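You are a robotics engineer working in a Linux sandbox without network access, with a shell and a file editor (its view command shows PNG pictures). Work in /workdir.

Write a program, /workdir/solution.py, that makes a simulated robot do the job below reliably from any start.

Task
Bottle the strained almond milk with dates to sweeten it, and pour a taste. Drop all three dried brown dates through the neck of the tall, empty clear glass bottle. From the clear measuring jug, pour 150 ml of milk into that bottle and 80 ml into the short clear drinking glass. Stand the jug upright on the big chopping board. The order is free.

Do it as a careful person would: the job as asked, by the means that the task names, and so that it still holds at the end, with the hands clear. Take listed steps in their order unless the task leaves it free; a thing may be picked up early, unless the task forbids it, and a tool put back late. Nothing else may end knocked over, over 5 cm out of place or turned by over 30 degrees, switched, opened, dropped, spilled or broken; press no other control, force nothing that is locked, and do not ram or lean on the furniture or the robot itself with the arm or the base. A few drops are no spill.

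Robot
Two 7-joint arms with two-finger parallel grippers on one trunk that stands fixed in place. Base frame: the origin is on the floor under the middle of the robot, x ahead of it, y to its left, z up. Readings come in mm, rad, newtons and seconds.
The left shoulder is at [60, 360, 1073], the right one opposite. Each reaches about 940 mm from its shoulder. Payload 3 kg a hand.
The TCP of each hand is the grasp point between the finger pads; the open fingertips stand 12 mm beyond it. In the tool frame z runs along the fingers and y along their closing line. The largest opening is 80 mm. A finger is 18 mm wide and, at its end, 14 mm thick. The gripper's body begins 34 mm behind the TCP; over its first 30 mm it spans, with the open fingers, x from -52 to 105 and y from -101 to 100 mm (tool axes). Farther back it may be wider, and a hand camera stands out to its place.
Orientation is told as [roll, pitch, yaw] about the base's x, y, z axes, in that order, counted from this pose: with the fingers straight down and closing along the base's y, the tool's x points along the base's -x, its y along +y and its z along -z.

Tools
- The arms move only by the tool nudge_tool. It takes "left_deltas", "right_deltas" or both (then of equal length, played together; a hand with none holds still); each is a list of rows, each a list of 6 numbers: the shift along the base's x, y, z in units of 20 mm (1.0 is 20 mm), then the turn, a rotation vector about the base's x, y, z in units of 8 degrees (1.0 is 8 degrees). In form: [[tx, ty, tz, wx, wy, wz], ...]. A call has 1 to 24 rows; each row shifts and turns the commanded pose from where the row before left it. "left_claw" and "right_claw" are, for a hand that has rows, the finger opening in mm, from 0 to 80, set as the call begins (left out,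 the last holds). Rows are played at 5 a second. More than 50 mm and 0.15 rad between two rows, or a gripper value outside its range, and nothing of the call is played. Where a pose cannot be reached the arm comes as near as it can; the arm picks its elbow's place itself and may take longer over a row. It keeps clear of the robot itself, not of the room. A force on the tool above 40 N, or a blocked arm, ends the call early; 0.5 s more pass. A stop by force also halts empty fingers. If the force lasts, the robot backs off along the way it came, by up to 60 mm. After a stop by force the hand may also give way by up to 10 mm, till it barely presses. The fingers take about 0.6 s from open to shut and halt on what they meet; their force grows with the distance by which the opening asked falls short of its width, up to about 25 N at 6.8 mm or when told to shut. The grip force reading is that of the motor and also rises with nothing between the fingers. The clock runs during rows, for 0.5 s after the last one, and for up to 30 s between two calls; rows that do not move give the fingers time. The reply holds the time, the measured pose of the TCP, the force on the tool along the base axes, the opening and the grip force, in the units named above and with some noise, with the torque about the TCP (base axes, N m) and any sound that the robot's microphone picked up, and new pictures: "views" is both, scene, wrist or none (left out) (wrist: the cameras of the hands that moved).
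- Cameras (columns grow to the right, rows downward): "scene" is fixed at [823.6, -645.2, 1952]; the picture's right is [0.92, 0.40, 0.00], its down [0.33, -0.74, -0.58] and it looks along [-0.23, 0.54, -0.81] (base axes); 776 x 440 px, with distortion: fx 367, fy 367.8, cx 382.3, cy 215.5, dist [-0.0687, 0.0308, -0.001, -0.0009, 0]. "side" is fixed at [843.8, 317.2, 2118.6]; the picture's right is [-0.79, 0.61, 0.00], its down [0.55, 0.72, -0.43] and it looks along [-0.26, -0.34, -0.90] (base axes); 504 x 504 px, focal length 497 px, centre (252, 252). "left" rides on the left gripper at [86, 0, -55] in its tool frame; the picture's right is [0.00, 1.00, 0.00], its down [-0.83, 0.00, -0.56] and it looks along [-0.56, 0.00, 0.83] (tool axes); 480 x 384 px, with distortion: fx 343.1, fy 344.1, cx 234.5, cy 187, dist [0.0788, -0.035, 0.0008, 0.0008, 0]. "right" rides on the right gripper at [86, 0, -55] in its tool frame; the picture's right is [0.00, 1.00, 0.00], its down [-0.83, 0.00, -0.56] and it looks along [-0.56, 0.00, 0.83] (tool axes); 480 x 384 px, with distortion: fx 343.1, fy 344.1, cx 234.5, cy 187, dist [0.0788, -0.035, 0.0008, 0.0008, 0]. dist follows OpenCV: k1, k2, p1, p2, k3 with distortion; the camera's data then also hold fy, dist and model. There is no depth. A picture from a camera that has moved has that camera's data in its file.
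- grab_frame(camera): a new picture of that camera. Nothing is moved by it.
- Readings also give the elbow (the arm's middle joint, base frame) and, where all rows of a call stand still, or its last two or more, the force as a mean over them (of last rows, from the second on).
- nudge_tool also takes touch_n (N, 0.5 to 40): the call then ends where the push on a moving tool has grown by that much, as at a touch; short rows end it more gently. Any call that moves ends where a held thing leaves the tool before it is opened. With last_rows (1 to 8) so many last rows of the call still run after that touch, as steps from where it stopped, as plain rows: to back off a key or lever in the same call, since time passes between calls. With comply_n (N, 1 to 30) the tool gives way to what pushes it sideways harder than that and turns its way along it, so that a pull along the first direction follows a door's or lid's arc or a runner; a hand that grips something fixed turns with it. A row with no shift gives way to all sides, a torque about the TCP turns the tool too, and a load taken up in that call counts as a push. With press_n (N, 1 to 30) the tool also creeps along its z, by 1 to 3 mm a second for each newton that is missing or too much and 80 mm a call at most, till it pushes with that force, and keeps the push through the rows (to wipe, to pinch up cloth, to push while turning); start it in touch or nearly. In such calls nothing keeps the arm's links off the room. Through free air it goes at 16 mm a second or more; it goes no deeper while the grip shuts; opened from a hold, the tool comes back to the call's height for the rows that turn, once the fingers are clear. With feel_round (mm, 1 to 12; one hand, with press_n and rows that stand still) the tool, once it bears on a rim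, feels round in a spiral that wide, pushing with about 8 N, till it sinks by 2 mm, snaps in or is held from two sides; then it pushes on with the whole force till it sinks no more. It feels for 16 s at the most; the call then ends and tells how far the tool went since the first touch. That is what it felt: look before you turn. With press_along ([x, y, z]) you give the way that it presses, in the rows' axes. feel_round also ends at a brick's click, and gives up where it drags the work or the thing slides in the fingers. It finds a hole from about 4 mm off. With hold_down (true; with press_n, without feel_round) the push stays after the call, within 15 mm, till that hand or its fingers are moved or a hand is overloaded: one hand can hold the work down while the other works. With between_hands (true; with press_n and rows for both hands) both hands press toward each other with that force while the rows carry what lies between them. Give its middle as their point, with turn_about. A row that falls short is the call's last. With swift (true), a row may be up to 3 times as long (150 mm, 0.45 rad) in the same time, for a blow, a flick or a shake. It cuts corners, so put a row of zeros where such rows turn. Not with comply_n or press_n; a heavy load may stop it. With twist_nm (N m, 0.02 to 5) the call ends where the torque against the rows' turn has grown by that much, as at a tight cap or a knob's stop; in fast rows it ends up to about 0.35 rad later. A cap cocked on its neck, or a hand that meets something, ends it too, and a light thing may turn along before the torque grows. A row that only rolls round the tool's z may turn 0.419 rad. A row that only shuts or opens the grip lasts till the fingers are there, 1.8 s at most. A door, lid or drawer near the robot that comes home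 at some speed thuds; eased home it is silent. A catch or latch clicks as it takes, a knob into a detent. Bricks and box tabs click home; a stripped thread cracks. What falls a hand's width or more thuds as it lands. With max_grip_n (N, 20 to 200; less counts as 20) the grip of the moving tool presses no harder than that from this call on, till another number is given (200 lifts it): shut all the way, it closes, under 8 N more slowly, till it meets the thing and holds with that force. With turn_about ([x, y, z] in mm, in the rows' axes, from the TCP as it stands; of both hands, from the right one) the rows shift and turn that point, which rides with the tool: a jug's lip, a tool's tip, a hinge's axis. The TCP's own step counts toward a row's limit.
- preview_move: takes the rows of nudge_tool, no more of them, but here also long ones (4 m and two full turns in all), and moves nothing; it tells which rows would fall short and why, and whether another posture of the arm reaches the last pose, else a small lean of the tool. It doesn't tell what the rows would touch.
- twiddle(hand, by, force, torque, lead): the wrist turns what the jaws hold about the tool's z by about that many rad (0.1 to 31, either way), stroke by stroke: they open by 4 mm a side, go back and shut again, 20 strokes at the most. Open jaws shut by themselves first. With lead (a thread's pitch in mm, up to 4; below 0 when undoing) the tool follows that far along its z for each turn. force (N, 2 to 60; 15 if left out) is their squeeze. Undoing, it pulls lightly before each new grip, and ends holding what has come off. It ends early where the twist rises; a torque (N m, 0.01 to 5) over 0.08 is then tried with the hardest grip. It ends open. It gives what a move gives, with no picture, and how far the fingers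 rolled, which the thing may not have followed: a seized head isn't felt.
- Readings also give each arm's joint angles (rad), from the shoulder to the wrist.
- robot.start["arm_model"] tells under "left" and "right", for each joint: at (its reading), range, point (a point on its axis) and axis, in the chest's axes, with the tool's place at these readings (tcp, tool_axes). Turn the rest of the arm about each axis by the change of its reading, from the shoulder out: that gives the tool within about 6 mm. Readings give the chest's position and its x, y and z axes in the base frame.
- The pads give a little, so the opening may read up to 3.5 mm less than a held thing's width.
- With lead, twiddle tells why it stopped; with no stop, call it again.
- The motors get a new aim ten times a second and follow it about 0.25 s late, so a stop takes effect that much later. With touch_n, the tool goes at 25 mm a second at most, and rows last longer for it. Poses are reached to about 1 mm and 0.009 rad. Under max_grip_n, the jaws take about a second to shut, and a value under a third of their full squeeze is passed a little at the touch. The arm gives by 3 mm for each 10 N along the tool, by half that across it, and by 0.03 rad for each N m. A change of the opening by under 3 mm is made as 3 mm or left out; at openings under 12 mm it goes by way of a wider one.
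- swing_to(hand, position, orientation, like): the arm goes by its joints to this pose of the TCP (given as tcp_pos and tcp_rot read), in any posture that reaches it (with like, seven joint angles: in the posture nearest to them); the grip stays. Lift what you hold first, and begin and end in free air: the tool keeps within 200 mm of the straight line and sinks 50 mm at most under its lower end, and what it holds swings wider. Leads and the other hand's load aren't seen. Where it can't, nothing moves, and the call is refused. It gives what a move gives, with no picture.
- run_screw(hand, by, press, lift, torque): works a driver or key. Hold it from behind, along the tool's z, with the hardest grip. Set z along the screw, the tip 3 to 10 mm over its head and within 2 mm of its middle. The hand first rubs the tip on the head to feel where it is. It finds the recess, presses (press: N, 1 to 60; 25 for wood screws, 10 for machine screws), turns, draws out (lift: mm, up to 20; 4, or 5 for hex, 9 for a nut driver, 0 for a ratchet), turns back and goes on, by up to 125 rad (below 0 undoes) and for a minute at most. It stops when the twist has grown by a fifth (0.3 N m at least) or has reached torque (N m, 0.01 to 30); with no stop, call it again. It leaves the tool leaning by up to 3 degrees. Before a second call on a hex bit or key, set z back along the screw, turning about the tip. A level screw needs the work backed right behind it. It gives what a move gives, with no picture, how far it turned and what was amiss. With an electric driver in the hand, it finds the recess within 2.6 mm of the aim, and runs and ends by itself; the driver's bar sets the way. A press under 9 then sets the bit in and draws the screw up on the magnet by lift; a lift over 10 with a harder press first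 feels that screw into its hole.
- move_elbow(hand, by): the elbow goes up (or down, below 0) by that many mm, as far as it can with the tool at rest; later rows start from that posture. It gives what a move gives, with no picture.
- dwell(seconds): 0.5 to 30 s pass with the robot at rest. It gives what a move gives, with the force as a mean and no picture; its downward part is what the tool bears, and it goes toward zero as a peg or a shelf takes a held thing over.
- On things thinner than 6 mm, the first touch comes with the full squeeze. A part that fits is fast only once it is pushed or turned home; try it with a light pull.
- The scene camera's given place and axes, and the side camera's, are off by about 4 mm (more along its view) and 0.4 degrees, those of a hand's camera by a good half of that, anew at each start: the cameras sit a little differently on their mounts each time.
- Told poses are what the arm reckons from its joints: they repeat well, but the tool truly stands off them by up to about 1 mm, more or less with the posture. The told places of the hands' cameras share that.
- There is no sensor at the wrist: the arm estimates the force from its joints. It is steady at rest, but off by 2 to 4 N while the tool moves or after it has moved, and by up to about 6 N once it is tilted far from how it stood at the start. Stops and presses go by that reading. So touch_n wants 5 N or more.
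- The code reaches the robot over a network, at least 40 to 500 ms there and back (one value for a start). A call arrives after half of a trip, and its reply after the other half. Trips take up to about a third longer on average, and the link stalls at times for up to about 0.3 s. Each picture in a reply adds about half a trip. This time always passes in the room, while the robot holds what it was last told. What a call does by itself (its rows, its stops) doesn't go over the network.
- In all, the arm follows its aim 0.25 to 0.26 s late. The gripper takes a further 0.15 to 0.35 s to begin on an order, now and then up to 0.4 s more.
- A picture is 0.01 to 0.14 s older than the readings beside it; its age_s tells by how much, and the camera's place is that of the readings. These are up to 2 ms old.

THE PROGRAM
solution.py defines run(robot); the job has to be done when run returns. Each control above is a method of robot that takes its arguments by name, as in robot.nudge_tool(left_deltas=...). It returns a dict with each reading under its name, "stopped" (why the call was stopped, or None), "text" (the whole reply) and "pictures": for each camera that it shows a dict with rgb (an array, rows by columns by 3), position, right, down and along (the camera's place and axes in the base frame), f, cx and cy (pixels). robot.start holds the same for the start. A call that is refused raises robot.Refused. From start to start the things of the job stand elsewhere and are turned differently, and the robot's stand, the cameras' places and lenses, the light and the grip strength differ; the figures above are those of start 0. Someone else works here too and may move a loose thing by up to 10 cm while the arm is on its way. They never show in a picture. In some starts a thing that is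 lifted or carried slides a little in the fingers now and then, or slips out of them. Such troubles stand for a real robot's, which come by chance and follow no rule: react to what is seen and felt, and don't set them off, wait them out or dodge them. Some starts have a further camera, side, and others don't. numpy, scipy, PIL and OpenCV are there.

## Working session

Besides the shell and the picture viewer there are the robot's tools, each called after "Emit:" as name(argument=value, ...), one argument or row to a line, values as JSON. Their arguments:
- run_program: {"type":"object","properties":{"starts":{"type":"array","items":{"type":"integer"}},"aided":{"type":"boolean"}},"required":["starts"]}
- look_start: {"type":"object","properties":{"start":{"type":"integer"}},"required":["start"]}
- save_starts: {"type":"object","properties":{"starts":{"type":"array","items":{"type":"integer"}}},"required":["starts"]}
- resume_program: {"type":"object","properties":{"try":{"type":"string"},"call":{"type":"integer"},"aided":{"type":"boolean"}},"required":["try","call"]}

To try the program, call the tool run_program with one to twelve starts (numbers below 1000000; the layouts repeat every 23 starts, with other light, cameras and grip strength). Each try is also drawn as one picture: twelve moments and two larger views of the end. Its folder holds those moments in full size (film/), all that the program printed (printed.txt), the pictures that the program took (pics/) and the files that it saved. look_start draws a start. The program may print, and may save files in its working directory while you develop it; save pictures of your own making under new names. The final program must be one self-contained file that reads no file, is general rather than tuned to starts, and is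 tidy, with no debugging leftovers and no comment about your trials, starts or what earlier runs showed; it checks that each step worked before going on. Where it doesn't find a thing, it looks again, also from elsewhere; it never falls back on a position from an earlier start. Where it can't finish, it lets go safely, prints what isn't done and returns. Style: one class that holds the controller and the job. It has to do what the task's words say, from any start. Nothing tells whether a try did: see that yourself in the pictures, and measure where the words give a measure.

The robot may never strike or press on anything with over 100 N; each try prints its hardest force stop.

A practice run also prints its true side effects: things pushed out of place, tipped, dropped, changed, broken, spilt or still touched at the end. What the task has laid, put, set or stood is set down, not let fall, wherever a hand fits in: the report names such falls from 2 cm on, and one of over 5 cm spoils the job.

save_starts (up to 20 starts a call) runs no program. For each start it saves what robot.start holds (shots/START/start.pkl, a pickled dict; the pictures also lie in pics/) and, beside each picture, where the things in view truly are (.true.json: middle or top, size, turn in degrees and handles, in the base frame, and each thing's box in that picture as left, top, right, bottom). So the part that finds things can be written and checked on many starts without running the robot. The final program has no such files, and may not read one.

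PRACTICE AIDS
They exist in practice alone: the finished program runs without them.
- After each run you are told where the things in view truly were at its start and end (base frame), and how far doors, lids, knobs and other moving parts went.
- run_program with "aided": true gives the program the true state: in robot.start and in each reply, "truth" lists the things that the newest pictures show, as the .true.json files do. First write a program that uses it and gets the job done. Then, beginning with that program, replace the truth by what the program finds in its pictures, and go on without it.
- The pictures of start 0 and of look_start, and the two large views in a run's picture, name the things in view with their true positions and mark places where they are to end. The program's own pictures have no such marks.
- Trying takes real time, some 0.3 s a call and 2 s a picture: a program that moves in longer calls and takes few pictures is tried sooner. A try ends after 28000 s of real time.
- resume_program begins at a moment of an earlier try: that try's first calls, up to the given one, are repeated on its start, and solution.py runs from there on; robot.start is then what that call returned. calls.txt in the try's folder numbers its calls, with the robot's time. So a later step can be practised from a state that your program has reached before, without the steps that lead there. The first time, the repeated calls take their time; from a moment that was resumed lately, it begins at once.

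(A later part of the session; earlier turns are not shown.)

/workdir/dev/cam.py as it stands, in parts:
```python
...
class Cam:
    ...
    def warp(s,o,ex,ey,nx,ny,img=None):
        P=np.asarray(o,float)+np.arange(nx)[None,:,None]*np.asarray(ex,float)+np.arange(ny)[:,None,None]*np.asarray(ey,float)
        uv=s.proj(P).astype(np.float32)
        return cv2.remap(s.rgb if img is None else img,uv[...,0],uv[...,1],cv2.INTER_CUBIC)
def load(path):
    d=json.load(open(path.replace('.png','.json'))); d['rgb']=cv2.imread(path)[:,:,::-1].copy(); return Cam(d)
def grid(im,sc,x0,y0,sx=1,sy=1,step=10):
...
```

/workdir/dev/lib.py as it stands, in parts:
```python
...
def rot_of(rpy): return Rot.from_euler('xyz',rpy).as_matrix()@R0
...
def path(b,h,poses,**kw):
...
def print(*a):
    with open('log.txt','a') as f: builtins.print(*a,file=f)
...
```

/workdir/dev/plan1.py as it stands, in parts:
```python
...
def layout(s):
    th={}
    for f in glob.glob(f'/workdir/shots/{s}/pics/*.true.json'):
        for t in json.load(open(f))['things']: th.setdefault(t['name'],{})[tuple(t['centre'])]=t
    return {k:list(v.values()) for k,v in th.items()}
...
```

View /workdir/dev/v.png

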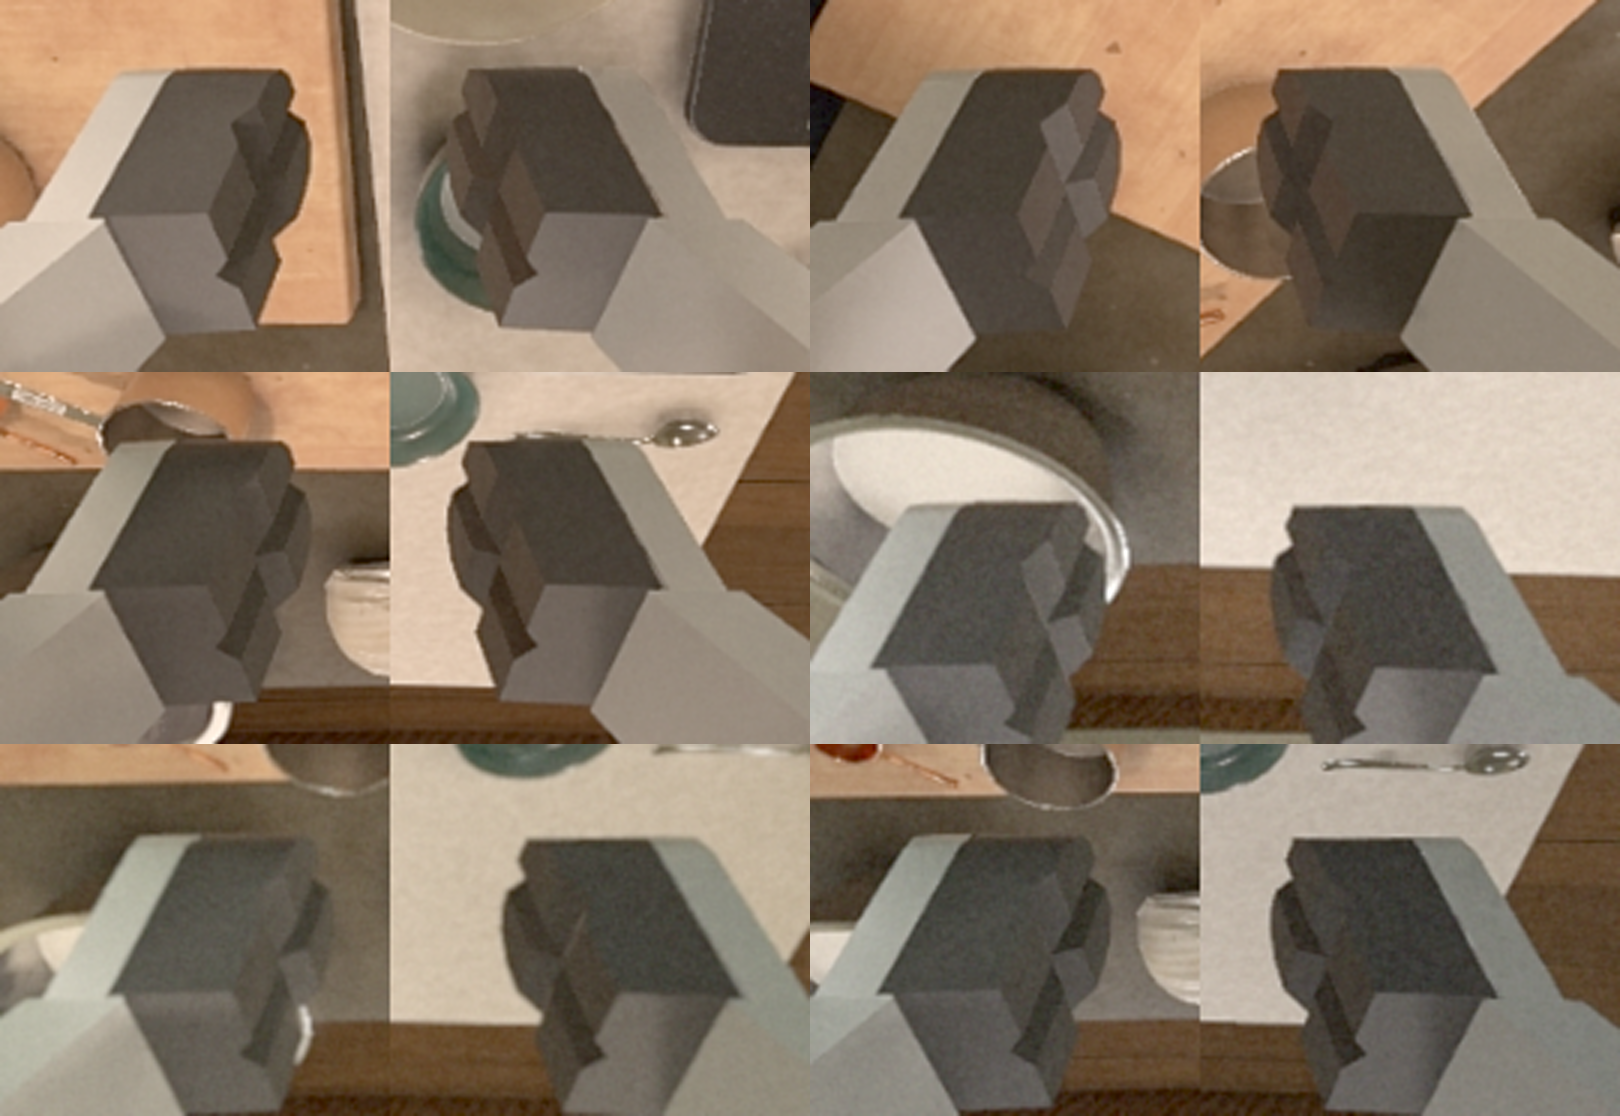

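```bash
cd /workdir/dev; cat > t2.py <<'E'
from lib import rot_of,Rot,CAMR
from cam import *
np.set_printoptions(precision=2,suppress=True,linewidth=150)
ims=[]
for s in range(0,16):
    d=pickle.load(open(f'../shots/{s}/start.pkl','rb'))
    o=''
    for h in ('left','right'):
        c=Cam(d['pictures'][h]); p=np.array(d[h+'_tcp_pos']); R=rot_of(d[h+'_tcp_rot'])
        o+=f"{R.T@(c.p-p)} {np.degrees(Rot.from_matrix(R.T@c.R.T@CAMR.T).as_rotvec())} {c.c} "
        if h=='left':
            sc=8
            a=[c.warp(p+R@[8.75,y0,18],R[:,1]/sc,-R[:,2]/sc,26*sc,32*sc) for y0 in(-58,32)]
            a=[grid((255*(x/255.)**0.6).astype(np.uint8),sc,y0,18,1,-1,5) for x,y0 in zip(a,(-58,32))]
            ims.append(np.hstack(a))
    print(s,o)
cv2.imwrite('v.png',np.vstack([np.hstack(ims[i:i+4]) for i in range(0,12,4)])[:,:,::-1])
E
python3 t2.py
```

```text
0 [ 85.29   0.33 -54.07] [0.06 0.08 0.02] [234.5 187. ] [ 84.69   1.39 -54.77] [-0.03  0.12  0.12] [234.5 187. ] 
1 [ 85.1    0.07 -54.  ] [0.05 0.11 0.13] [234.5 187. ] [ 84.1    0.27 -54.6 ] [0.05 0.06 0.13] [234.5 187. ] 
2 [ 85.4   0.1 -54.5] [-0.11  0.05 -0.14] [234.5 187. ] [ 84.8   0.7 -54.7] [-0.11  0.   -0.13] [234.5 187. ] 
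3 [ 85.8   0.3 -54.3] [ 0.09 -0.01 -0.12] [234.5 187. ] [ 86.5    1.07 -54.6 ] [ 0.06  0.02 -0.04] [234.5 187. ] 
4 [ 85.89   0.1  -54.37] [0.02 0.07 0.02] [234.5 187. ] [ 87.1   0.6 -54.5] [-0.   -0.01  0.  ] [234.5 187. ] 
5 [ 85.71   0.47 -54.13] [0.01 0.09 0.12] [234.5 187. ] [ 85.8   1.5 -54.3] [0.03 0.17 0.08] [234.5 187. ] 
6 [ 85.1   0.2 -54.1] [-0.09  0.06 -0.05] [234.5 187. ] [ 84.8   1.2 -54.6] [-0.09  0.14 -0.02] [234.5 187. ] 
7 [ 86.1  -0.4 -54.2] [-0.01  0.02 -0.12] [234.5 187. ] [ 86.    -1.83 -54.5 ] [-0.06 -0.02 -0.08] [234.5 187. ] 
8 [ 85.8   -0.75 -54.2 ] [ 0.15 -0.04  0.  ] [234.5 187. ] [ 85.5  -1.6 -54.7] [ 0.13 -0.   -0.01] [234.5 187. ] 
9 [ 85.3    0.27 -54.1 ] [-0.03  0.04  0.06] [234.5 187. ] [ 84.29   1.1  -55.07] [-0.03  0.11  0.03] [234.5 187. ] 
10 [ 85.3  -0.1 -54.1] [-0.05  0.08 -0.02] [234.5 187. ] [ 83.99   0.3  -54.67] [ 0.    0.16 -0.05] [234.5 187. ] 
11 [ 86.1   0.4 -54. ] [-0.04  0.    0.04] [234.5 187. ] [ 87.3   0.3 -54.5] [0.01 0.07 0.05] [234.5 187. ] 
12 [ 85.7  -0.1 -54.2] [ 0.08  0.08 -0.04] [234.5 187. ] [ 86.   -1.  -54.5] [ 0.09  0.03 -0.01] [234.5 187. ] 
13 [ 85.4   0.1 -54.2] [ 0.04  0.09 -0.01] [234.5 187. ] [ 84.2   0.4 -54.5] [0.04 0.1  0.02] [234.5 187. ] 
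14 [ 85.19   0.07 -54.27] [ 0.03  0.05 -0.01] [234.5 187. ] [ 84.25   0.7  -54.52] [-0.04 -0.02 -0.01] [234.5 187. ] 
15 [ 85.    0.3 -54. ] [-0.07 -0.01  0.01] [234.5 187. ] [ 84.1    0.87 -54.3 ] [-0.09 -0.04 -0.01] [234.5 187. ] 
```

View /workdir/dev/v.png

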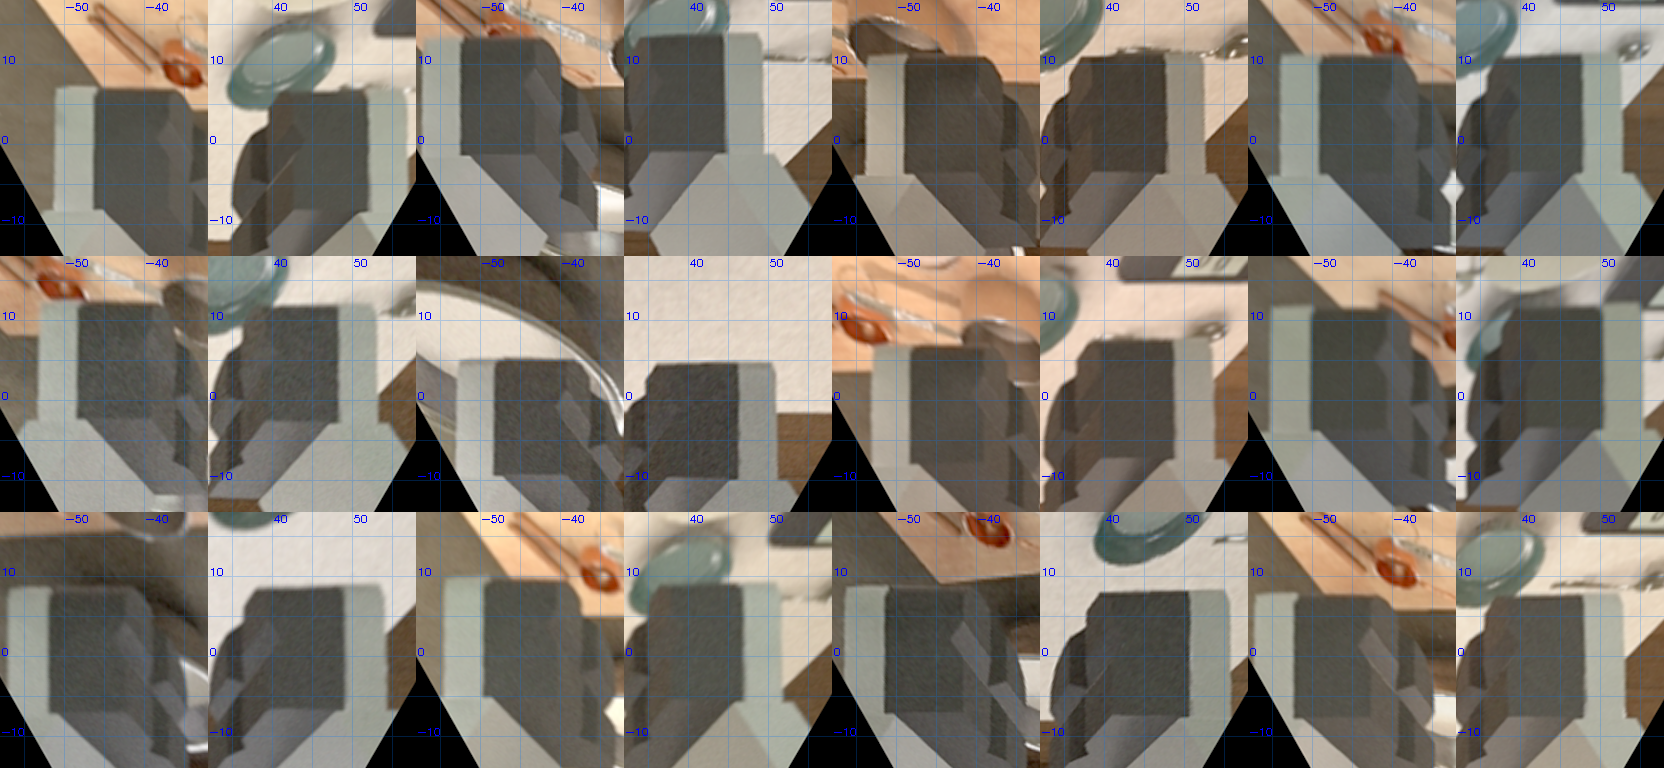

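```bash
cd /workdir; ls; ls dev runs; cat dev/lib.py
```

```text
dev
pics
runs
shots
solution.py
start0
dev:
cam.py
crop.py
lib.py
m_left0.png
m_left1.png
m_scene0.png
m_scene1.png
m_scene2.png
m_scene3.png
mont.py
mont2.py
plan1.py
t1.py
t2.py
tab.py
v.png
v2.png
view.py

runs:
003_start2
004_start21
005_start21
006_start21
007_start21
008_start21
009_start0
009_start1
009_start13
009_start18
009_start21
010_start21
import numpy as np, cv2, pickle
from scipy.spatial.transform import Rotation as Rot
R0=np.diag([-1.,1,-1])
def rot_of(rpy): return Rot.from_euler('xyz',rpy).as_matrix()@R0
def rpy_of(R): return Rot.from_matrix(R@R0).as_euler('xyz')
def unit(v):
    v=np.asarray(v,float); return v/np.linalg.norm(v)
def rotv(v): return Rot.from_rotvec(v).as_matrix()
def tool(az,el,roll=0.):
    """az: heading (deg), el: pitch below horizontal (90 = straight down); camera on top/behind at roll 0"""
    return Rot.from_euler('ZYZ',[az,el-90,-roll],degrees=True).as_matrix()@R0
CAMP=np.array([86.,0,-55]); CAMR=np.array([[0,1,0],[-0.8265,0,-0.563],[-0.563,0,0.8265]]).T
def look_pose(target,az,el,dist):
    """tool pose such that the camera looks at target along heading az, pitch el"""
    R=tool(az,el+34.26)
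    along=R@CAMR[:,2]
    return np.asarray(target)-along*dist-R@CAMP,R
class Arm:
    def __init__(s,start,hand):
        m=start['arm_model'][hand]; s.q0=np.array(m['at']); s.rng=np.array(m['range'])
        c=np.array(start['chest position']); s.pt=np.array(m['point'])+c; s.ax=np.array(m['axis']); s.ax/=np.linalg.norm(s.ax,axis=1)[:,None]
        s.p0=np.array(m['tcp'])+c; s.R0=np.array(m['tool_axes']).T
    def fk(s,q):
        R=np.eye(3); t=np.zeros(3); pts=[];axs=[]
        for i in range(7):
            p=R@s.pt[i]+t; a=R@s.ax[i]; pts.append(p);axs.append(a)
            th=q[i]-s.q0[i]; K=np.array([[0,-a[2],a[1]],[a[2],0,-a[0]],[-a[1],a[0],0]])
            Q=np.eye(3)+np.sin(th)*K+(1-np.cos(th))*K@K
            R=Q@R; t=Q@(t-p)+p
        return R@s.p0+t,R@s.R0,np.array(pts),np.array(axs)
    def ik(s,p,R,q,it=60,m=0.08):
        q=np.array(q,float)
        for k in range(it):
            pp,RR,pts,axs=s.fk(q)
            e=np.r_[(p-pp)/300,Rot.from_matrix(R@RR.T).as_rotvec()]
            if np.linalg.norm(e)<2e-3: return q,True
            J=np.vstack([np.cross(axs,pp-pts).T/300,axs.T])
            dq=J.T@np.linalg.solve(J@J.T+0.003*np.eye(6),e)
            dq*=min(1,0.4/np.abs(dq).max())
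            q=np.clip(q+dq,s.rng[:,0]+m,s.rng[:,1]-m)
        return q,False
class Bot:
    def __init__(s,robot):
        s.r=robot; s.last=robot.start; s.n=0; s.shots=[]
        s.cmd={h:s.pose(h) for h in('left','right')}
    def pose(s,h): return np.array(s.last[h+'_tcp_pos']),rot_of(s.last[h+'_tcp_rot'])
    def q(s,h): return np.array(s.last[h+'_joint angles'])
    def move(s,h,p,R=None,v=40,w=0.12,**kw):
        p0,Ra=s.cmd[h]
        if R is None: R=Ra
        s.cmd[h]=(np.array(p,float),R)
        d=np.asarray(p)-p0; r=Rot.from_matrix(R@Ra.T).as_rotvec()
        n=max(1,int(np.ceil(max(np.linalg.norm(d)/v,np.linalg.norm(r)/w))))
        row=list(d/n/20)+list(np.degrees(r)/n/8)
        while n>0:
            k=min(n,24); n-=k
            s.last=s.r.nudge_tool(**{h+'_deltas':[row]*k},**kw)
            if s.last['stopped']: print('STOP',s.last['stopped']); s.cmd[h]=s.pose(h); break
        pp,RR=s.pose(h)
        e=np.linalg.norm(pp-p),np.linalg.norm(Rot.from_matrix(R@RR.T).as_rotvec())
        if e[0]>4 or e[1]>0.03: print('short',h,np.round(e,3),s.q(h),[l for l in s.last['text'].split('\n') if not l.startswith(('left_','right_','chest','time'))])
        return s.last
    def swing(s,h,p,R,like=None):
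        kw={} if like is None else {'like':[float(x) for x in like]}
        s.last=s.r.swing_to(hand=h,position=[float(x) for x in p],orientation=[float(x) for x in rpy_of(R)],**kw); s.cmd[h]=(np.array(p,float),R)
        return s.last
    def grip(s,h,w,n=4,**kw):
        s.last=s.r.nudge_tool(**{h+'_deltas':[[0]*6]*n,h+'_claw':w},**kw); return s.last
    def shot(s,cam,tag=''):
        r=s.r.grab_frame(camera=cam)
        s.shots.append((tag,cam,r)); return r
    def save(s,name='shots.pkl'):
        pickle.dump([(t,c,dict(r)) for t,c,r in s.shots],open(name,'wb'))
def truth(r,name): return [t for t in r['truth'] if t['name']==name]
def jugpose(az,tilt): return Rot.from_euler('ZY',[az,tilt],degrees=True).as_matrix()
SP=np.array([70,0,142.]); G=np.array([-69.5,0,130.]); RG=tool(0,75)
def pour_pose(tip,az,tilt):
    Rj=jugpose(az,tilt); return np.asarray(tip)+Rj@(G-SP),Rj@RG
def path(b,h,poses,**kw):
    p0,Ra=b.cmd[h]; rows=[]; b.cmd[h]=poses[-1]
    for p,R in poses:
        rows.append(list((p-p0)/20)+list(np.degrees(Rot.from_matrix(R@Ra.T).as_rotvec())/8)); p0,Ra=p,R
    for i in range(0,len(rows),24):
        b.last=b.r.nudge_tool(**{h+'_deltas':rows[i:i+24]},**kw)
        if b.last['stopped']: print('STOP',b.last['stopped']); b.cmd[h]=b.pose(h); break
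    pp,RR=b.pose(h); p,R=poses[-1]
    e=np.linalg.norm(pp-p),np.linalg.norm(Rot.from_matrix(R@RR.T).as_rotvec())
    if e[0]>4 or e[1]>0.03:
        print('short',h,np.round(e,3),b.q(h),[l for l in b.last['text'].split('\n') if not l.startswith(('left_','right_','chest','time'))]); b.cmd[h]=b.pose(h)
    return b.last
def st(b,h='left'):
    r=b.last; return f"t={r['time_s']} p={r[h+'_tcp_pos']} r={r[h+'_tcp_rot']} F={r.get(h+'_mean force',r[h+'_wrist_force'])} T={r[h+'_torque']} w={r[h+'_width']} q={r[h+'_joint angles']} "+' '.join(l for l in r['text'].split('\n') if 'sound' in l or 'hear' in l)
import builtins
def print(*a):
    with open('log.txt','a') as f: builtins.print(*a,file=f)
def take(b):
    for k in range(5):
        t=truth(b.last,'measuring jug')[0]; a=np.radians(t['yaw']); u=np.array([np.cos(a),np.sin(a),0]); ax=np.array(t['centre'])-17*u; ax[2]=900
        az=t['yaw']+180; Rj=jugpose(az,0); R=Rj@RG; p=ax+Rj@G
        if k==0: b.swing('left',p+[0,0,200],R)
        b.move('left',p-R[:,2]*45,R,left_claw=50)
        if np.linalg.norm(np.subtract(truth(b.last,'measuring jug')[0]['centre'],t['centre']))>2: print('MOVED'); continue
        b.move('left',p,R,v=10); b.grip('left',0,6)
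        b.move('left',p+[0,0,40],R,v=5)
        if not b.last['stopped']: b.move('left',p+[0,0,170],R,v=25)
        if not b.last['stopped']: return az
        b.move('left',b.pose('left')[0]+[0,0,40],R,left_claw=50)
```

```bash
cd /workdir; cat dev/cam.py dev/view.py dev/crop.py dev/tab.py dev/plan1.py dev/t2.py; cat solution.py
```

```text
import numpy as np, cv2, json, pickle
class Cam:
    def __init__(s,d):
        s.p=np.array(d['position'],float); s.R=np.array([d['right'],d['down'],d['along']],float)
        s.f=np.array([d['f'],d.get('fy',d['f'])]); s.c=np.array([d['cx'],d['cy']]); s.d=np.array(d.get('dist',[0]*5),float); s.rgb=d.get('rgb')
    def proj(s,P):
        Q=(np.asarray(P,float)-s.p)@s.R.T; x=Q[...,0]/Q[...,2]; y=Q[...,1]/Q[...,2]; k1,k2,p1,p2,k3=s.d
        r=x*x+y*y; g=1+r*(k1+r*(k2+r*k3))
        return np.stack([x*g+2*p1*x*y+p2*(r+2*x*x),y*g+p1*(r+2*y*y)+2*p2*x*y],-1)*s.f+s.c
    def ray(s,uv):
        uv=np.asarray(uv,float); K=np.array([[s.f[0],0,s.c[0]],[0,s.f[1],s.c[1]],[0,0,1]])
        n=cv2.undistortPoints(uv.reshape(-1,1,2),K,s.d).reshape(uv.shape)
        return np.concatenate([n,np.ones(n.shape[:-1]+(1,))],-1)@s.R
    def plane(s,uv,z):
        d=s.ray(uv); return s.p+d*((z-s.p[2])/d[...,2:3])
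    def warp(s,o,ex,ey,nx,ny,img=None):
        P=np.asarray(o,float)+np.arange(nx)[None,:,None]*np.asarray(ex,float)+np.arange(ny)[:,None,None]*np.asarray(ey,float)
        uv=s.proj(P).astype(np.float32)
        return cv2.remap(s.rgb if img is None else img,uv[...,0],uv[...,1],cv2.INTER_CUBIC)
def load(path):
    d=json.load(open(path.replace('.png','.json'))); d['rgb']=cv2.imread(path)[:,:,::-1].copy(); return Cam(d)
def grid(im,sc,x0,y0,sx=1,sy=1,step=10):
    im=im.copy(); h,w=im.shape[:2]; ov=im.copy()
    for i in range(0,int(w/sc)+1):
        v=x0+sx*i
        if v%step==0:
            cv2.line(ov,(int(i*sc),0),(int(i*sc),h),(0,120,255),1)
            if v%(2*step)==0: cv2.putText(im,str(int(v)),(int(i*sc)+1,10),0,0.35,(0,0,255),1);cv2.putText(ov,str(int(v)),(int(i*sc)+1,10),0,0.35,(0,0,255),1)
    for i in range(0,int(h/sc)+1):
        v=y0+sy*i
        if v%step==0:
            cv2.line(ov,(0,int(i*sc)),(w,int(i*sc)),(0,120,255),1)
            if v%(2*step)==0: cv2.putText(im,str(int(v)),(1,int(i*sc)-1),0,0.35,(0,0,255),1);cv2.putText(ov,str(int(v)),(1,int(i*sc)-1),0,0.35,(0,0,255),1)
    return cv2.addWeighted(im,0.75,ov,0.25,0)
import sys,glob,cv2,numpy as np
# view.py out cols scale files...
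out,cols,sc=sys.argv[1],int(sys.argv[2]),float(sys.argv[3]); fs=sys.argv[4:]
ims=[]
for f in fs:
    im=cv2.imread(f); im=cv2.resize(im,None,fx=sc,fy=sc,interpolation=cv2.INTER_CUBIC if sc>1 else cv2.INTER_AREA)
    cv2.putText(im,'/'.join(f.split('/')[-3:]).replace('/pics','').replace('.png',''),(4,14),0,0.45,(0,255,0),1); ims.append(im)
h=max(i.shape[0] for i in ims); w=max(i.shape[1] for i in ims)
ims=[cv2.copyMakeBorder(i,0,h-i.shape[0],0,w-i.shape[1],0) for i in ims]
while len(ims)%cols: ims.append(np.zeros_like(ims[0]))
cv2.imwrite(out,np.vstack([np.hstack(ims[i:i+cols]) for i in range(0,len(ims),cols)]))
import sys,cv2,numpy as np
# crop.py out cols scale x0 y0 x1 y1 flip files...
out,cols,sc=sys.argv[1],int(sys.argv[2]),float(sys.argv[3]); x0,y0,x1,y1,fl=map(int,sys.argv[4:9]); ims=[]
for f in sys.argv[9:]:
    im=cv2.imread(f)[y0:y1,x0:x1]
    if fl: im=im[::-1,::-1]
    im=cv2.resize(im,None,fx=sc,fy=sc,interpolation=cv2.INTER_CUBIC); cv2.putText(im,f.split('/')[-1][:-4],(4,14),0,0.45,(0,255,0),1); ims.append(im)
while len(ims)%cols: ims.append(np.zeros_like(ims[0]))
cv2.imwrite(out,np.vstack([np.hstack(ims[i:i+cols]) for i in range(0,len(ims),cols)]))
import pickle, json, glob
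for s in range(40):
    d=pickle.load(open(f'shots/{s}/start.pkl','rb'))
    th={}
    for f in glob.glob(f'shots/{s}/pics/*.true.json'):
        for t in json.load(open(f))['things']:
            th[(t['name'],tuple(t['centre']))]=t
    print('==',s, list(d['pictures'].keys()), d['left_tcp_pos'], d['right_tcp_pos'], d['chest position'], d['pictures']['scene']['position'], d['pictures']['scene']['f'], d['pictures']['scene']['rgb'].shape, d['pictures']['left']['f'], d['pictures']['left']['rgb'].shape)
    for k in sorted(th):
        t=th[k]
        print('   ',t['name'][:12].ljust(12),t['centre'],t['size'],t['yaw'],t['tilt'],t['foot_top_z'],t.get('handles',''))
from lib import *
import json,glob,time
def layout(s):
    th={}
    for f in glob.glob(f'/workdir/shots/{s}/pics/*.true.json'):
        for t in json.load(open(f))['things']: th.setdefault(t['name'],{})[tuple(t['centre'])]=t
    return {k:list(v.values()) for k,v in th.items()}
def jugpose(az,tilt): return Rot.from_euler('ZY',[az,tilt],degrees=True).as_matrix()
SP=np.array([70,0,142.]); G=np.array([-76,0,128.])
def pour_pose(tip,az,tilt):
    Rj=jugpose(az,tilt); return np.asarray(tip)+Rj@(G-SP),Rj@R0
if __name__=='__main__':
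    st=pickle.load(open('/workdir/shots/0/start.pkl','rb')); arm=Arm(st,'left')
    rng=np.random.default_rng(0)
    for name,tip in [('bottle',[589,28,1168]),('bottle5',[679,-239,1168]),('glass',[544,203,1025]),('glass5',[382,275,1025]),('glass15',[670,233,1025])]:
        print(name)
        for az in range(-210,120,30):
            best=None
            for k in range(12):
                q=np.array([0.3,0,0,1.6,0,1.6,np.clip(np.radians(az+20),-3.4,1.9)])+rng.normal(size=7)*[.6,.3,.6,.3,.5,.3,.1]
                qs=[];ok=True
                for tilt in range(25,90,10):
                    p,R=pour_pose(np.array(tip)+[0,0,max(0,65-tilt)*2],az,tilt)
                    q,ok=arm.ik(p,R,q)
                    if not ok: break
                    qs.append(q)
                if not ok: continue
                qs=np.array(qs); m=min((qs-arm.rng[:,0]).min(),(arm.rng[:,1]-qs).min()); L=np.abs(np.diff(qs,axis=0)).max(1).sum()
                sc=min(m,0.4)-0.3*L
                if best is None or sc>best[0]: best=(sc,m,L,qs,arm.fk(qs[-1])[2])
            if best: print('  ',az,'margin %.2f L %.2f'%best[1:3],best[3][0].round(1),best[3][-1].round(1),'E',best[4][3].round(),'W',best[4][4].round())
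from lib import rot_of,Rot,CAMR
from cam import *
np.set_printoptions(precision=2,suppress=True,linewidth=150)
ims=[]
for s in range(0,16):
    d=pickle.load(open(f'../shots/{s}/start.pkl','rb'))
    o=''
    for h in ('left','right'):
        c=Cam(d['pictures'][h]); p=np.array(d[h+'_tcp_pos']); R=rot_of(d[h+'_tcp_rot'])
        o+=f"{R.T@(c.p-p)} {np.degrees(Rot.from_matrix(R.T@c.R.T@CAMR.T).as_rotvec())} {c.c} "
        if h=='left':
            sc=8
            a=[c.warp(p+R@[8.75,y0,18],R[:,1]/sc,-R[:,2]/sc,26*sc,32*sc) for y0 in(-58,32)]
            a=[grid((255*(x/255.)**0.6).astype(np.uint8),sc,y0,18,1,-1,5) for x,y0 in zip(a,(-58,32))]
            ims.append(np.hstack(a))
    print(s,o)
cv2.imwrite('v.png',np.vstack([np.hstack(ims[i:i+4]) for i in range(0,12,4)])[:,:,::-1])
import numpy as np, cv2, pickle
from scipy.spatial.transform import Rotation as Rot
R0=np.diag([-1.,1,-1])
def rot_of(rpy): return Rot.from_euler('xyz',rpy).as_matrix()@R0
def rpy_of(R): return Rot.from_matrix(R@R0).as_euler('xyz')
def unit(v):
    v=np.asarray(v,float); return v/np.linalg.norm(v)
def rotv(v): return Rot.from_rotvec(v).as_matrix()
def tool(az,el,roll=0.):
    """az: heading (deg), el: pitch below horizontal (90 = straight down); camera on top/behind at roll 0"""
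    return Rot.from_euler('ZYZ',[az,el-90,-roll],degrees=True).as_matrix()@R0
CAMP=np.array([86.,0,-55]); CAMR=np.array([[0,1,0],[-0.8265,0,-0.563],[-0.563,0,0.8265]]).T
def look_pose(target,az,el,dist):
    """tool pose such that the camera looks at target along heading az, pitch el"""
    R=tool(az,el+34.26)
    along=R@CAMR[:,2]
    return np.asarray(target)-along*dist-R@CAMP,R
class Arm:
    def __init__(s,start,hand):
        m=start['arm_model'][hand]; s.q0=np.array(m['at']); s.rng=np.array(m['range'])
        c=np.array(start['chest position']); s.pt=np.array(m['point'])+c; s.ax=np.array(m['axis']); s.ax/=np.linalg.norm(s.ax,axis=1)[:,None]
        s.p0=np.array(m['tcp'])+c; s.R0=np.array(m['tool_axes']).T
    def fk(s,q):
        R=np.eye(3); t=np.zeros(3); pts=[];axs=[]
        for i in range(7):
            p=R@s.pt[i]+t; a=R@s.ax[i]; pts.append(p);axs.append(a)
            th=q[i]-s.q0[i]; K=np.array([[0,-a[2],a[1]],[a[2],0,-a[0]],[-a[1],a[0],0]])
            Q=np.eye(3)+np.sin(th)*K+(1-np.cos(th))*K@K
            R=Q@R; t=Q@(t-p)+p
        return R@s.p0+t,R@s.R0,np.array(pts),np.array(axs)
    def ik(s,p,R,q,it=60,m=0.08):
        q=np.array(q,float)
        for k in range(it):
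            pp,RR,pts,axs=s.fk(q)
            e=np.r_[(p-pp)/300,Rot.from_matrix(R@RR.T).as_rotvec()]
            if np.linalg.norm(e)<2e-3: return q,True
            J=np.vstack([np.cross(axs,pp-pts).T/300,axs.T])
            dq=J.T@np.linalg.solve(J@J.T+0.003*np.eye(6),e)
            dq*=min(1,0.4/np.abs(dq).max())
            q=np.clip(q+dq,s.rng[:,0]+m,s.rng[:,1]-m)
        return q,False
class Bot:
    def __init__(s,robot):
        s.r=robot; s.last=robot.start; s.n=0; s.shots=[]
        s.cmd={h:s.pose(h) for h in('left','right')}
    def pose(s,h): return np.array(s.last[h+'_tcp_pos']),rot_of(s.last[h+'_tcp_rot'])
    def q(s,h): return np.array(s.last[h+'_joint angles'])
    def move(s,h,p,R=None,v=40,w=0.12,**kw):
        p0,Ra=s.cmd[h]
        if R is None: R=Ra
        s.cmd[h]=(np.array(p,float),R)
        d=np.asarray(p)-p0; r=Rot.from_matrix(R@Ra.T).as_rotvec()
        n=max(1,int(np.ceil(max(np.linalg.norm(d)/v,np.linalg.norm(r)/w))))
        row=list(d/n/20)+list(np.degrees(r)/n/8)
        while n>0:
            k=min(n,24); n-=k
            s.last=s.r.nudge_tool(**{h+'_deltas':[row]*k},**kw)
            if s.last['stopped']: print('STOP',s.last['stopped']); s.cmd[h]=s.pose(h); break
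        pp,RR=s.pose(h)
        e=np.linalg.norm(pp-p),np.linalg.norm(Rot.from_matrix(R@RR.T).as_rotvec())
        if e[0]>4 or e[1]>0.03: print('short',h,np.round(e,3),s.q(h),[l for l in s.last['text'].split('\n') if not l.startswith(('left_','right_','chest','time'))])
        return s.last
    def swing(s,h,p,R,like=None):
        kw={} if like is None else {'like':[float(x) for x in like]}
        s.last=s.r.swing_to(hand=h,position=[float(x) for x in p],orientation=[float(x) for x in rpy_of(R)],**kw); s.cmd[h]=(np.array(p,float),R)
        return s.last
    def grip(s,h,w,n=4,**kw):
        s.last=s.r.nudge_tool(**{h+'_deltas':[[0]*6]*n,h+'_claw':w},**kw); return s.last
    def shot(s,cam,tag=''):
        r=s.r.grab_frame(camera=cam)
        s.shots.append((tag,cam,r)); return r
    def save(s,name='shots.pkl'):
        pickle.dump([(t,c,dict(r)) for t,c,r in s.shots],open(name,'wb'))
def truth(r,name): return [t for t in r['truth'] if t['name']==name]
def jugpose(az,tilt): return Rot.from_euler('ZY',[az,tilt],degrees=True).as_matrix()
SP=np.array([70,0,142.]); G=np.array([-69.5,0,130.]); RG=tool(0,75)
def pour_pose(tip,az,tilt):
    Rj=jugpose(az,tilt); return np.asarray(tip)+Rj@(G-SP),Rj@RG
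def path(b,h,poses,**kw):
    p0,Ra=b.cmd[h]; rows=[]; b.cmd[h]=poses[-1]
    for p,R in poses:
        rows.append(list((p-p0)/20)+list(np.degrees(Rot.from_matrix(R@Ra.T).as_rotvec())/8)); p0,Ra=p,R
    for i in range(0,len(rows),24):
        b.last=b.r.nudge_tool(**{h+'_deltas':rows[i:i+24]},**kw)
        if b.last['stopped']: print('STOP',b.last['stopped']); b.cmd[h]=b.pose(h); break
    pp,RR=b.pose(h); p,R=poses[-1]
    e=np.linalg.norm(pp-p),np.linalg.norm(Rot.from_matrix(R@RR.T).as_rotvec())
    if e[0]>4 or e[1]>0.03:
        print('short',h,np.round(e,3),b.q(h),[l for l in b.last['text'].split('\n') if not l.startswith(('left_','right_','chest','time'))]); b.cmd[h]=b.pose(h)
    return b.last
def st(b,h='left'):
    r=b.last; return f"t={r['time_s']} p={r[h+'_tcp_pos']} r={r[h+'_tcp_rot']} F={r.get(h+'_mean force',r[h+'_wrist_force'])} T={r[h+'_torque']} w={r[h+'_width']} q={r[h+'_joint angles']} "+' '.join(l for l in r['text'].split('\n') if 'sound' in l or 'hear' in l)
import builtins
def print(*a):
    with open('log.txt','a') as f: builtins.print(*a,file=f)
def take(b):
    for k in range(5):
        t=truth(b.last,'measuring jug')[0]; a=np.radians(t['yaw']); u=np.array([np.cos(a),np.sin(a),0]); ax=np.array(t['centre'])-17*u; ax[2]=900
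        az=t['yaw']+180; Rj=jugpose(az,0); R=Rj@RG; p=ax+Rj@G
        if k==0: b.swing('left',p+[0,0,200],R)
        b.move('left',p-R[:,2]*45,R,left_claw=50)
        if np.linalg.norm(np.subtract(truth(b.last,'measuring jug')[0]['centre'],t['centre']))>2: print('MOVED'); continue
        b.move('left',p,R,v=10); b.grip('left',0,6)
        b.move('left',p+[0,0,40],R,v=5)
        if not b.last['stopped']: b.move('left',p+[0,0,170],R,v=25)
        if not b.last['stopped']: return az
        b.move('left',b.pose('left')[0]+[0,0,40],R,left_claw=50)
def run(robot):
    b=Bot(robot); arm=Arm(robot.start,'left')
    def jug(c='right'):
        r=b.shot(c); t=truth(r,'measuring jug'); print('   jug',[(x['centre'],x['yaw'],x['tilt']) for x in t]); return t[0] if t else None
    B=np.array([589,28,1156.])
    p,R=look_pose(B-[0,0,80],90,15,360); print(p)
    b.move('right',[450,-350,1400]); b.swing('right',p,R); print(st(b,'right'))
    az=take(b)
    h=np.array([np.cos(np.radians(-150)),np.sin(np.radians(-150)),0])
    tip=B-50*h+[0,0,30]
    p0=b.pose('left')[0]; p1=pour_pose(tip,-150,30)[0]
    path(b,'left',[(p0+(p1-p0)*k,jugpose(az+(-150-az)*k,30*k*k)@RG) for k in np.linspace(0,1,25)[1:]]); print(st(b)); jug()
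    tip2=B-6*h+[0,0,14]
    path(b,'left',[pour_pose(tip+(tip2-tip)*k,-150,30+25*k) for k in np.linspace(0,1,15)[1:]]); print(st(b)); jug()
    for t in range(57,77,2):
        path(b,'left',[pour_pose(tip2,-150,t-1),pour_pose(tip2,-150,t)]); print(t,st(b)); jug()
        b.last=robot.dwell(seconds=3); print(t,st(b)); b.shot('right')
    b.shot('left'); b.shot('scene')
    path(b,'left',[pour_pose(tip2+(tip-tip2)*k*k,-150,75-45*k) for k in np.linspace(0,1,15)[1:]]); print(st(b)); jug()
```

View /workdir/start0/pics/000_scene.png

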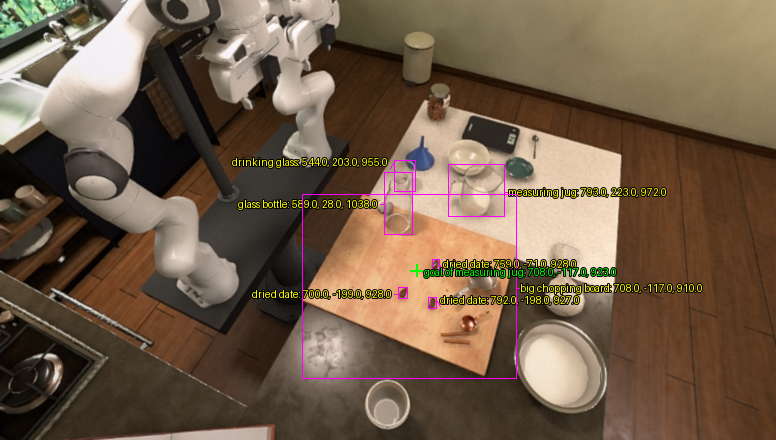

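```bash
cd /workdir; python3 - <<'E'
import sys; sys.path.insert(0,'dev')
from plan1 import *
for s in range(23):
    L=layout(s)
    def c(n): 
        t=L.get(n,[{}])[0]; return t
    names=list(L.keys())
    if s==0: print(names)
    o=f"{s:2d} "
    for n in names:
        pass
    b=[k for k in names if 'board' in k][0]; bo=[k for k in names if 'bottle' in k and 'lid' not in k][0]; g=[k for k in names if 'glass' in k and 'bottle' not in k][0]; j=[k for k in names if 'jug' in k][0]
    dd=[k for k in names if 'date' in k and 'dish' not in k]
    o+=f"B{L[b][0]['centre'][:2]} {L[b][0]['yaw']} bo{L[bo][0]['centre'][:2]} g{L[g][0]['centre'][:2]} j{L[j][0]['centre'][:2]} {L[j][0]['yaw']} d"
    for k in dd:
        for t in L[k]: o+=f" {t['centre'][:2]}{t['yaw']}"
    print(o.replace('.0','').replace(', ',','))
E
ls runs/010_start21 runs/010_start21/pics | head -60
```

```text
runs/010_start21:
calls.txt
film
film.png
log.txt
pics
printed.txt
solution.py

runs/010_start21/pics:
000_left.json
000_left.png
000_right.json
000_right.png
000_scene.json
000_scene.png
000_side.json
000_side.png
013_right.json
013_right.png
015_right.json
015_right.png
018_right.json
018_right.png
020_right.json
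020_right.png
022_right.json
022_right.png
025_right.json
025_right.png
027_right.json
027_right.png
030_right.json
030_right.png
032_right.json
032_right.png
034_right.json
034_right.png
037_right.json
037_right.png
039_right.json
039_right.png
042_right.json
042_right.png
044_right.json
044_right.png
046_right.json
046_right.png
049_right.json
049_right.png
051_right.json
051_right.png
054_right.json
054_right.png
056_right.json
056_right.png
059_right.json
059_right.png
061_right.json
061_right.png
```

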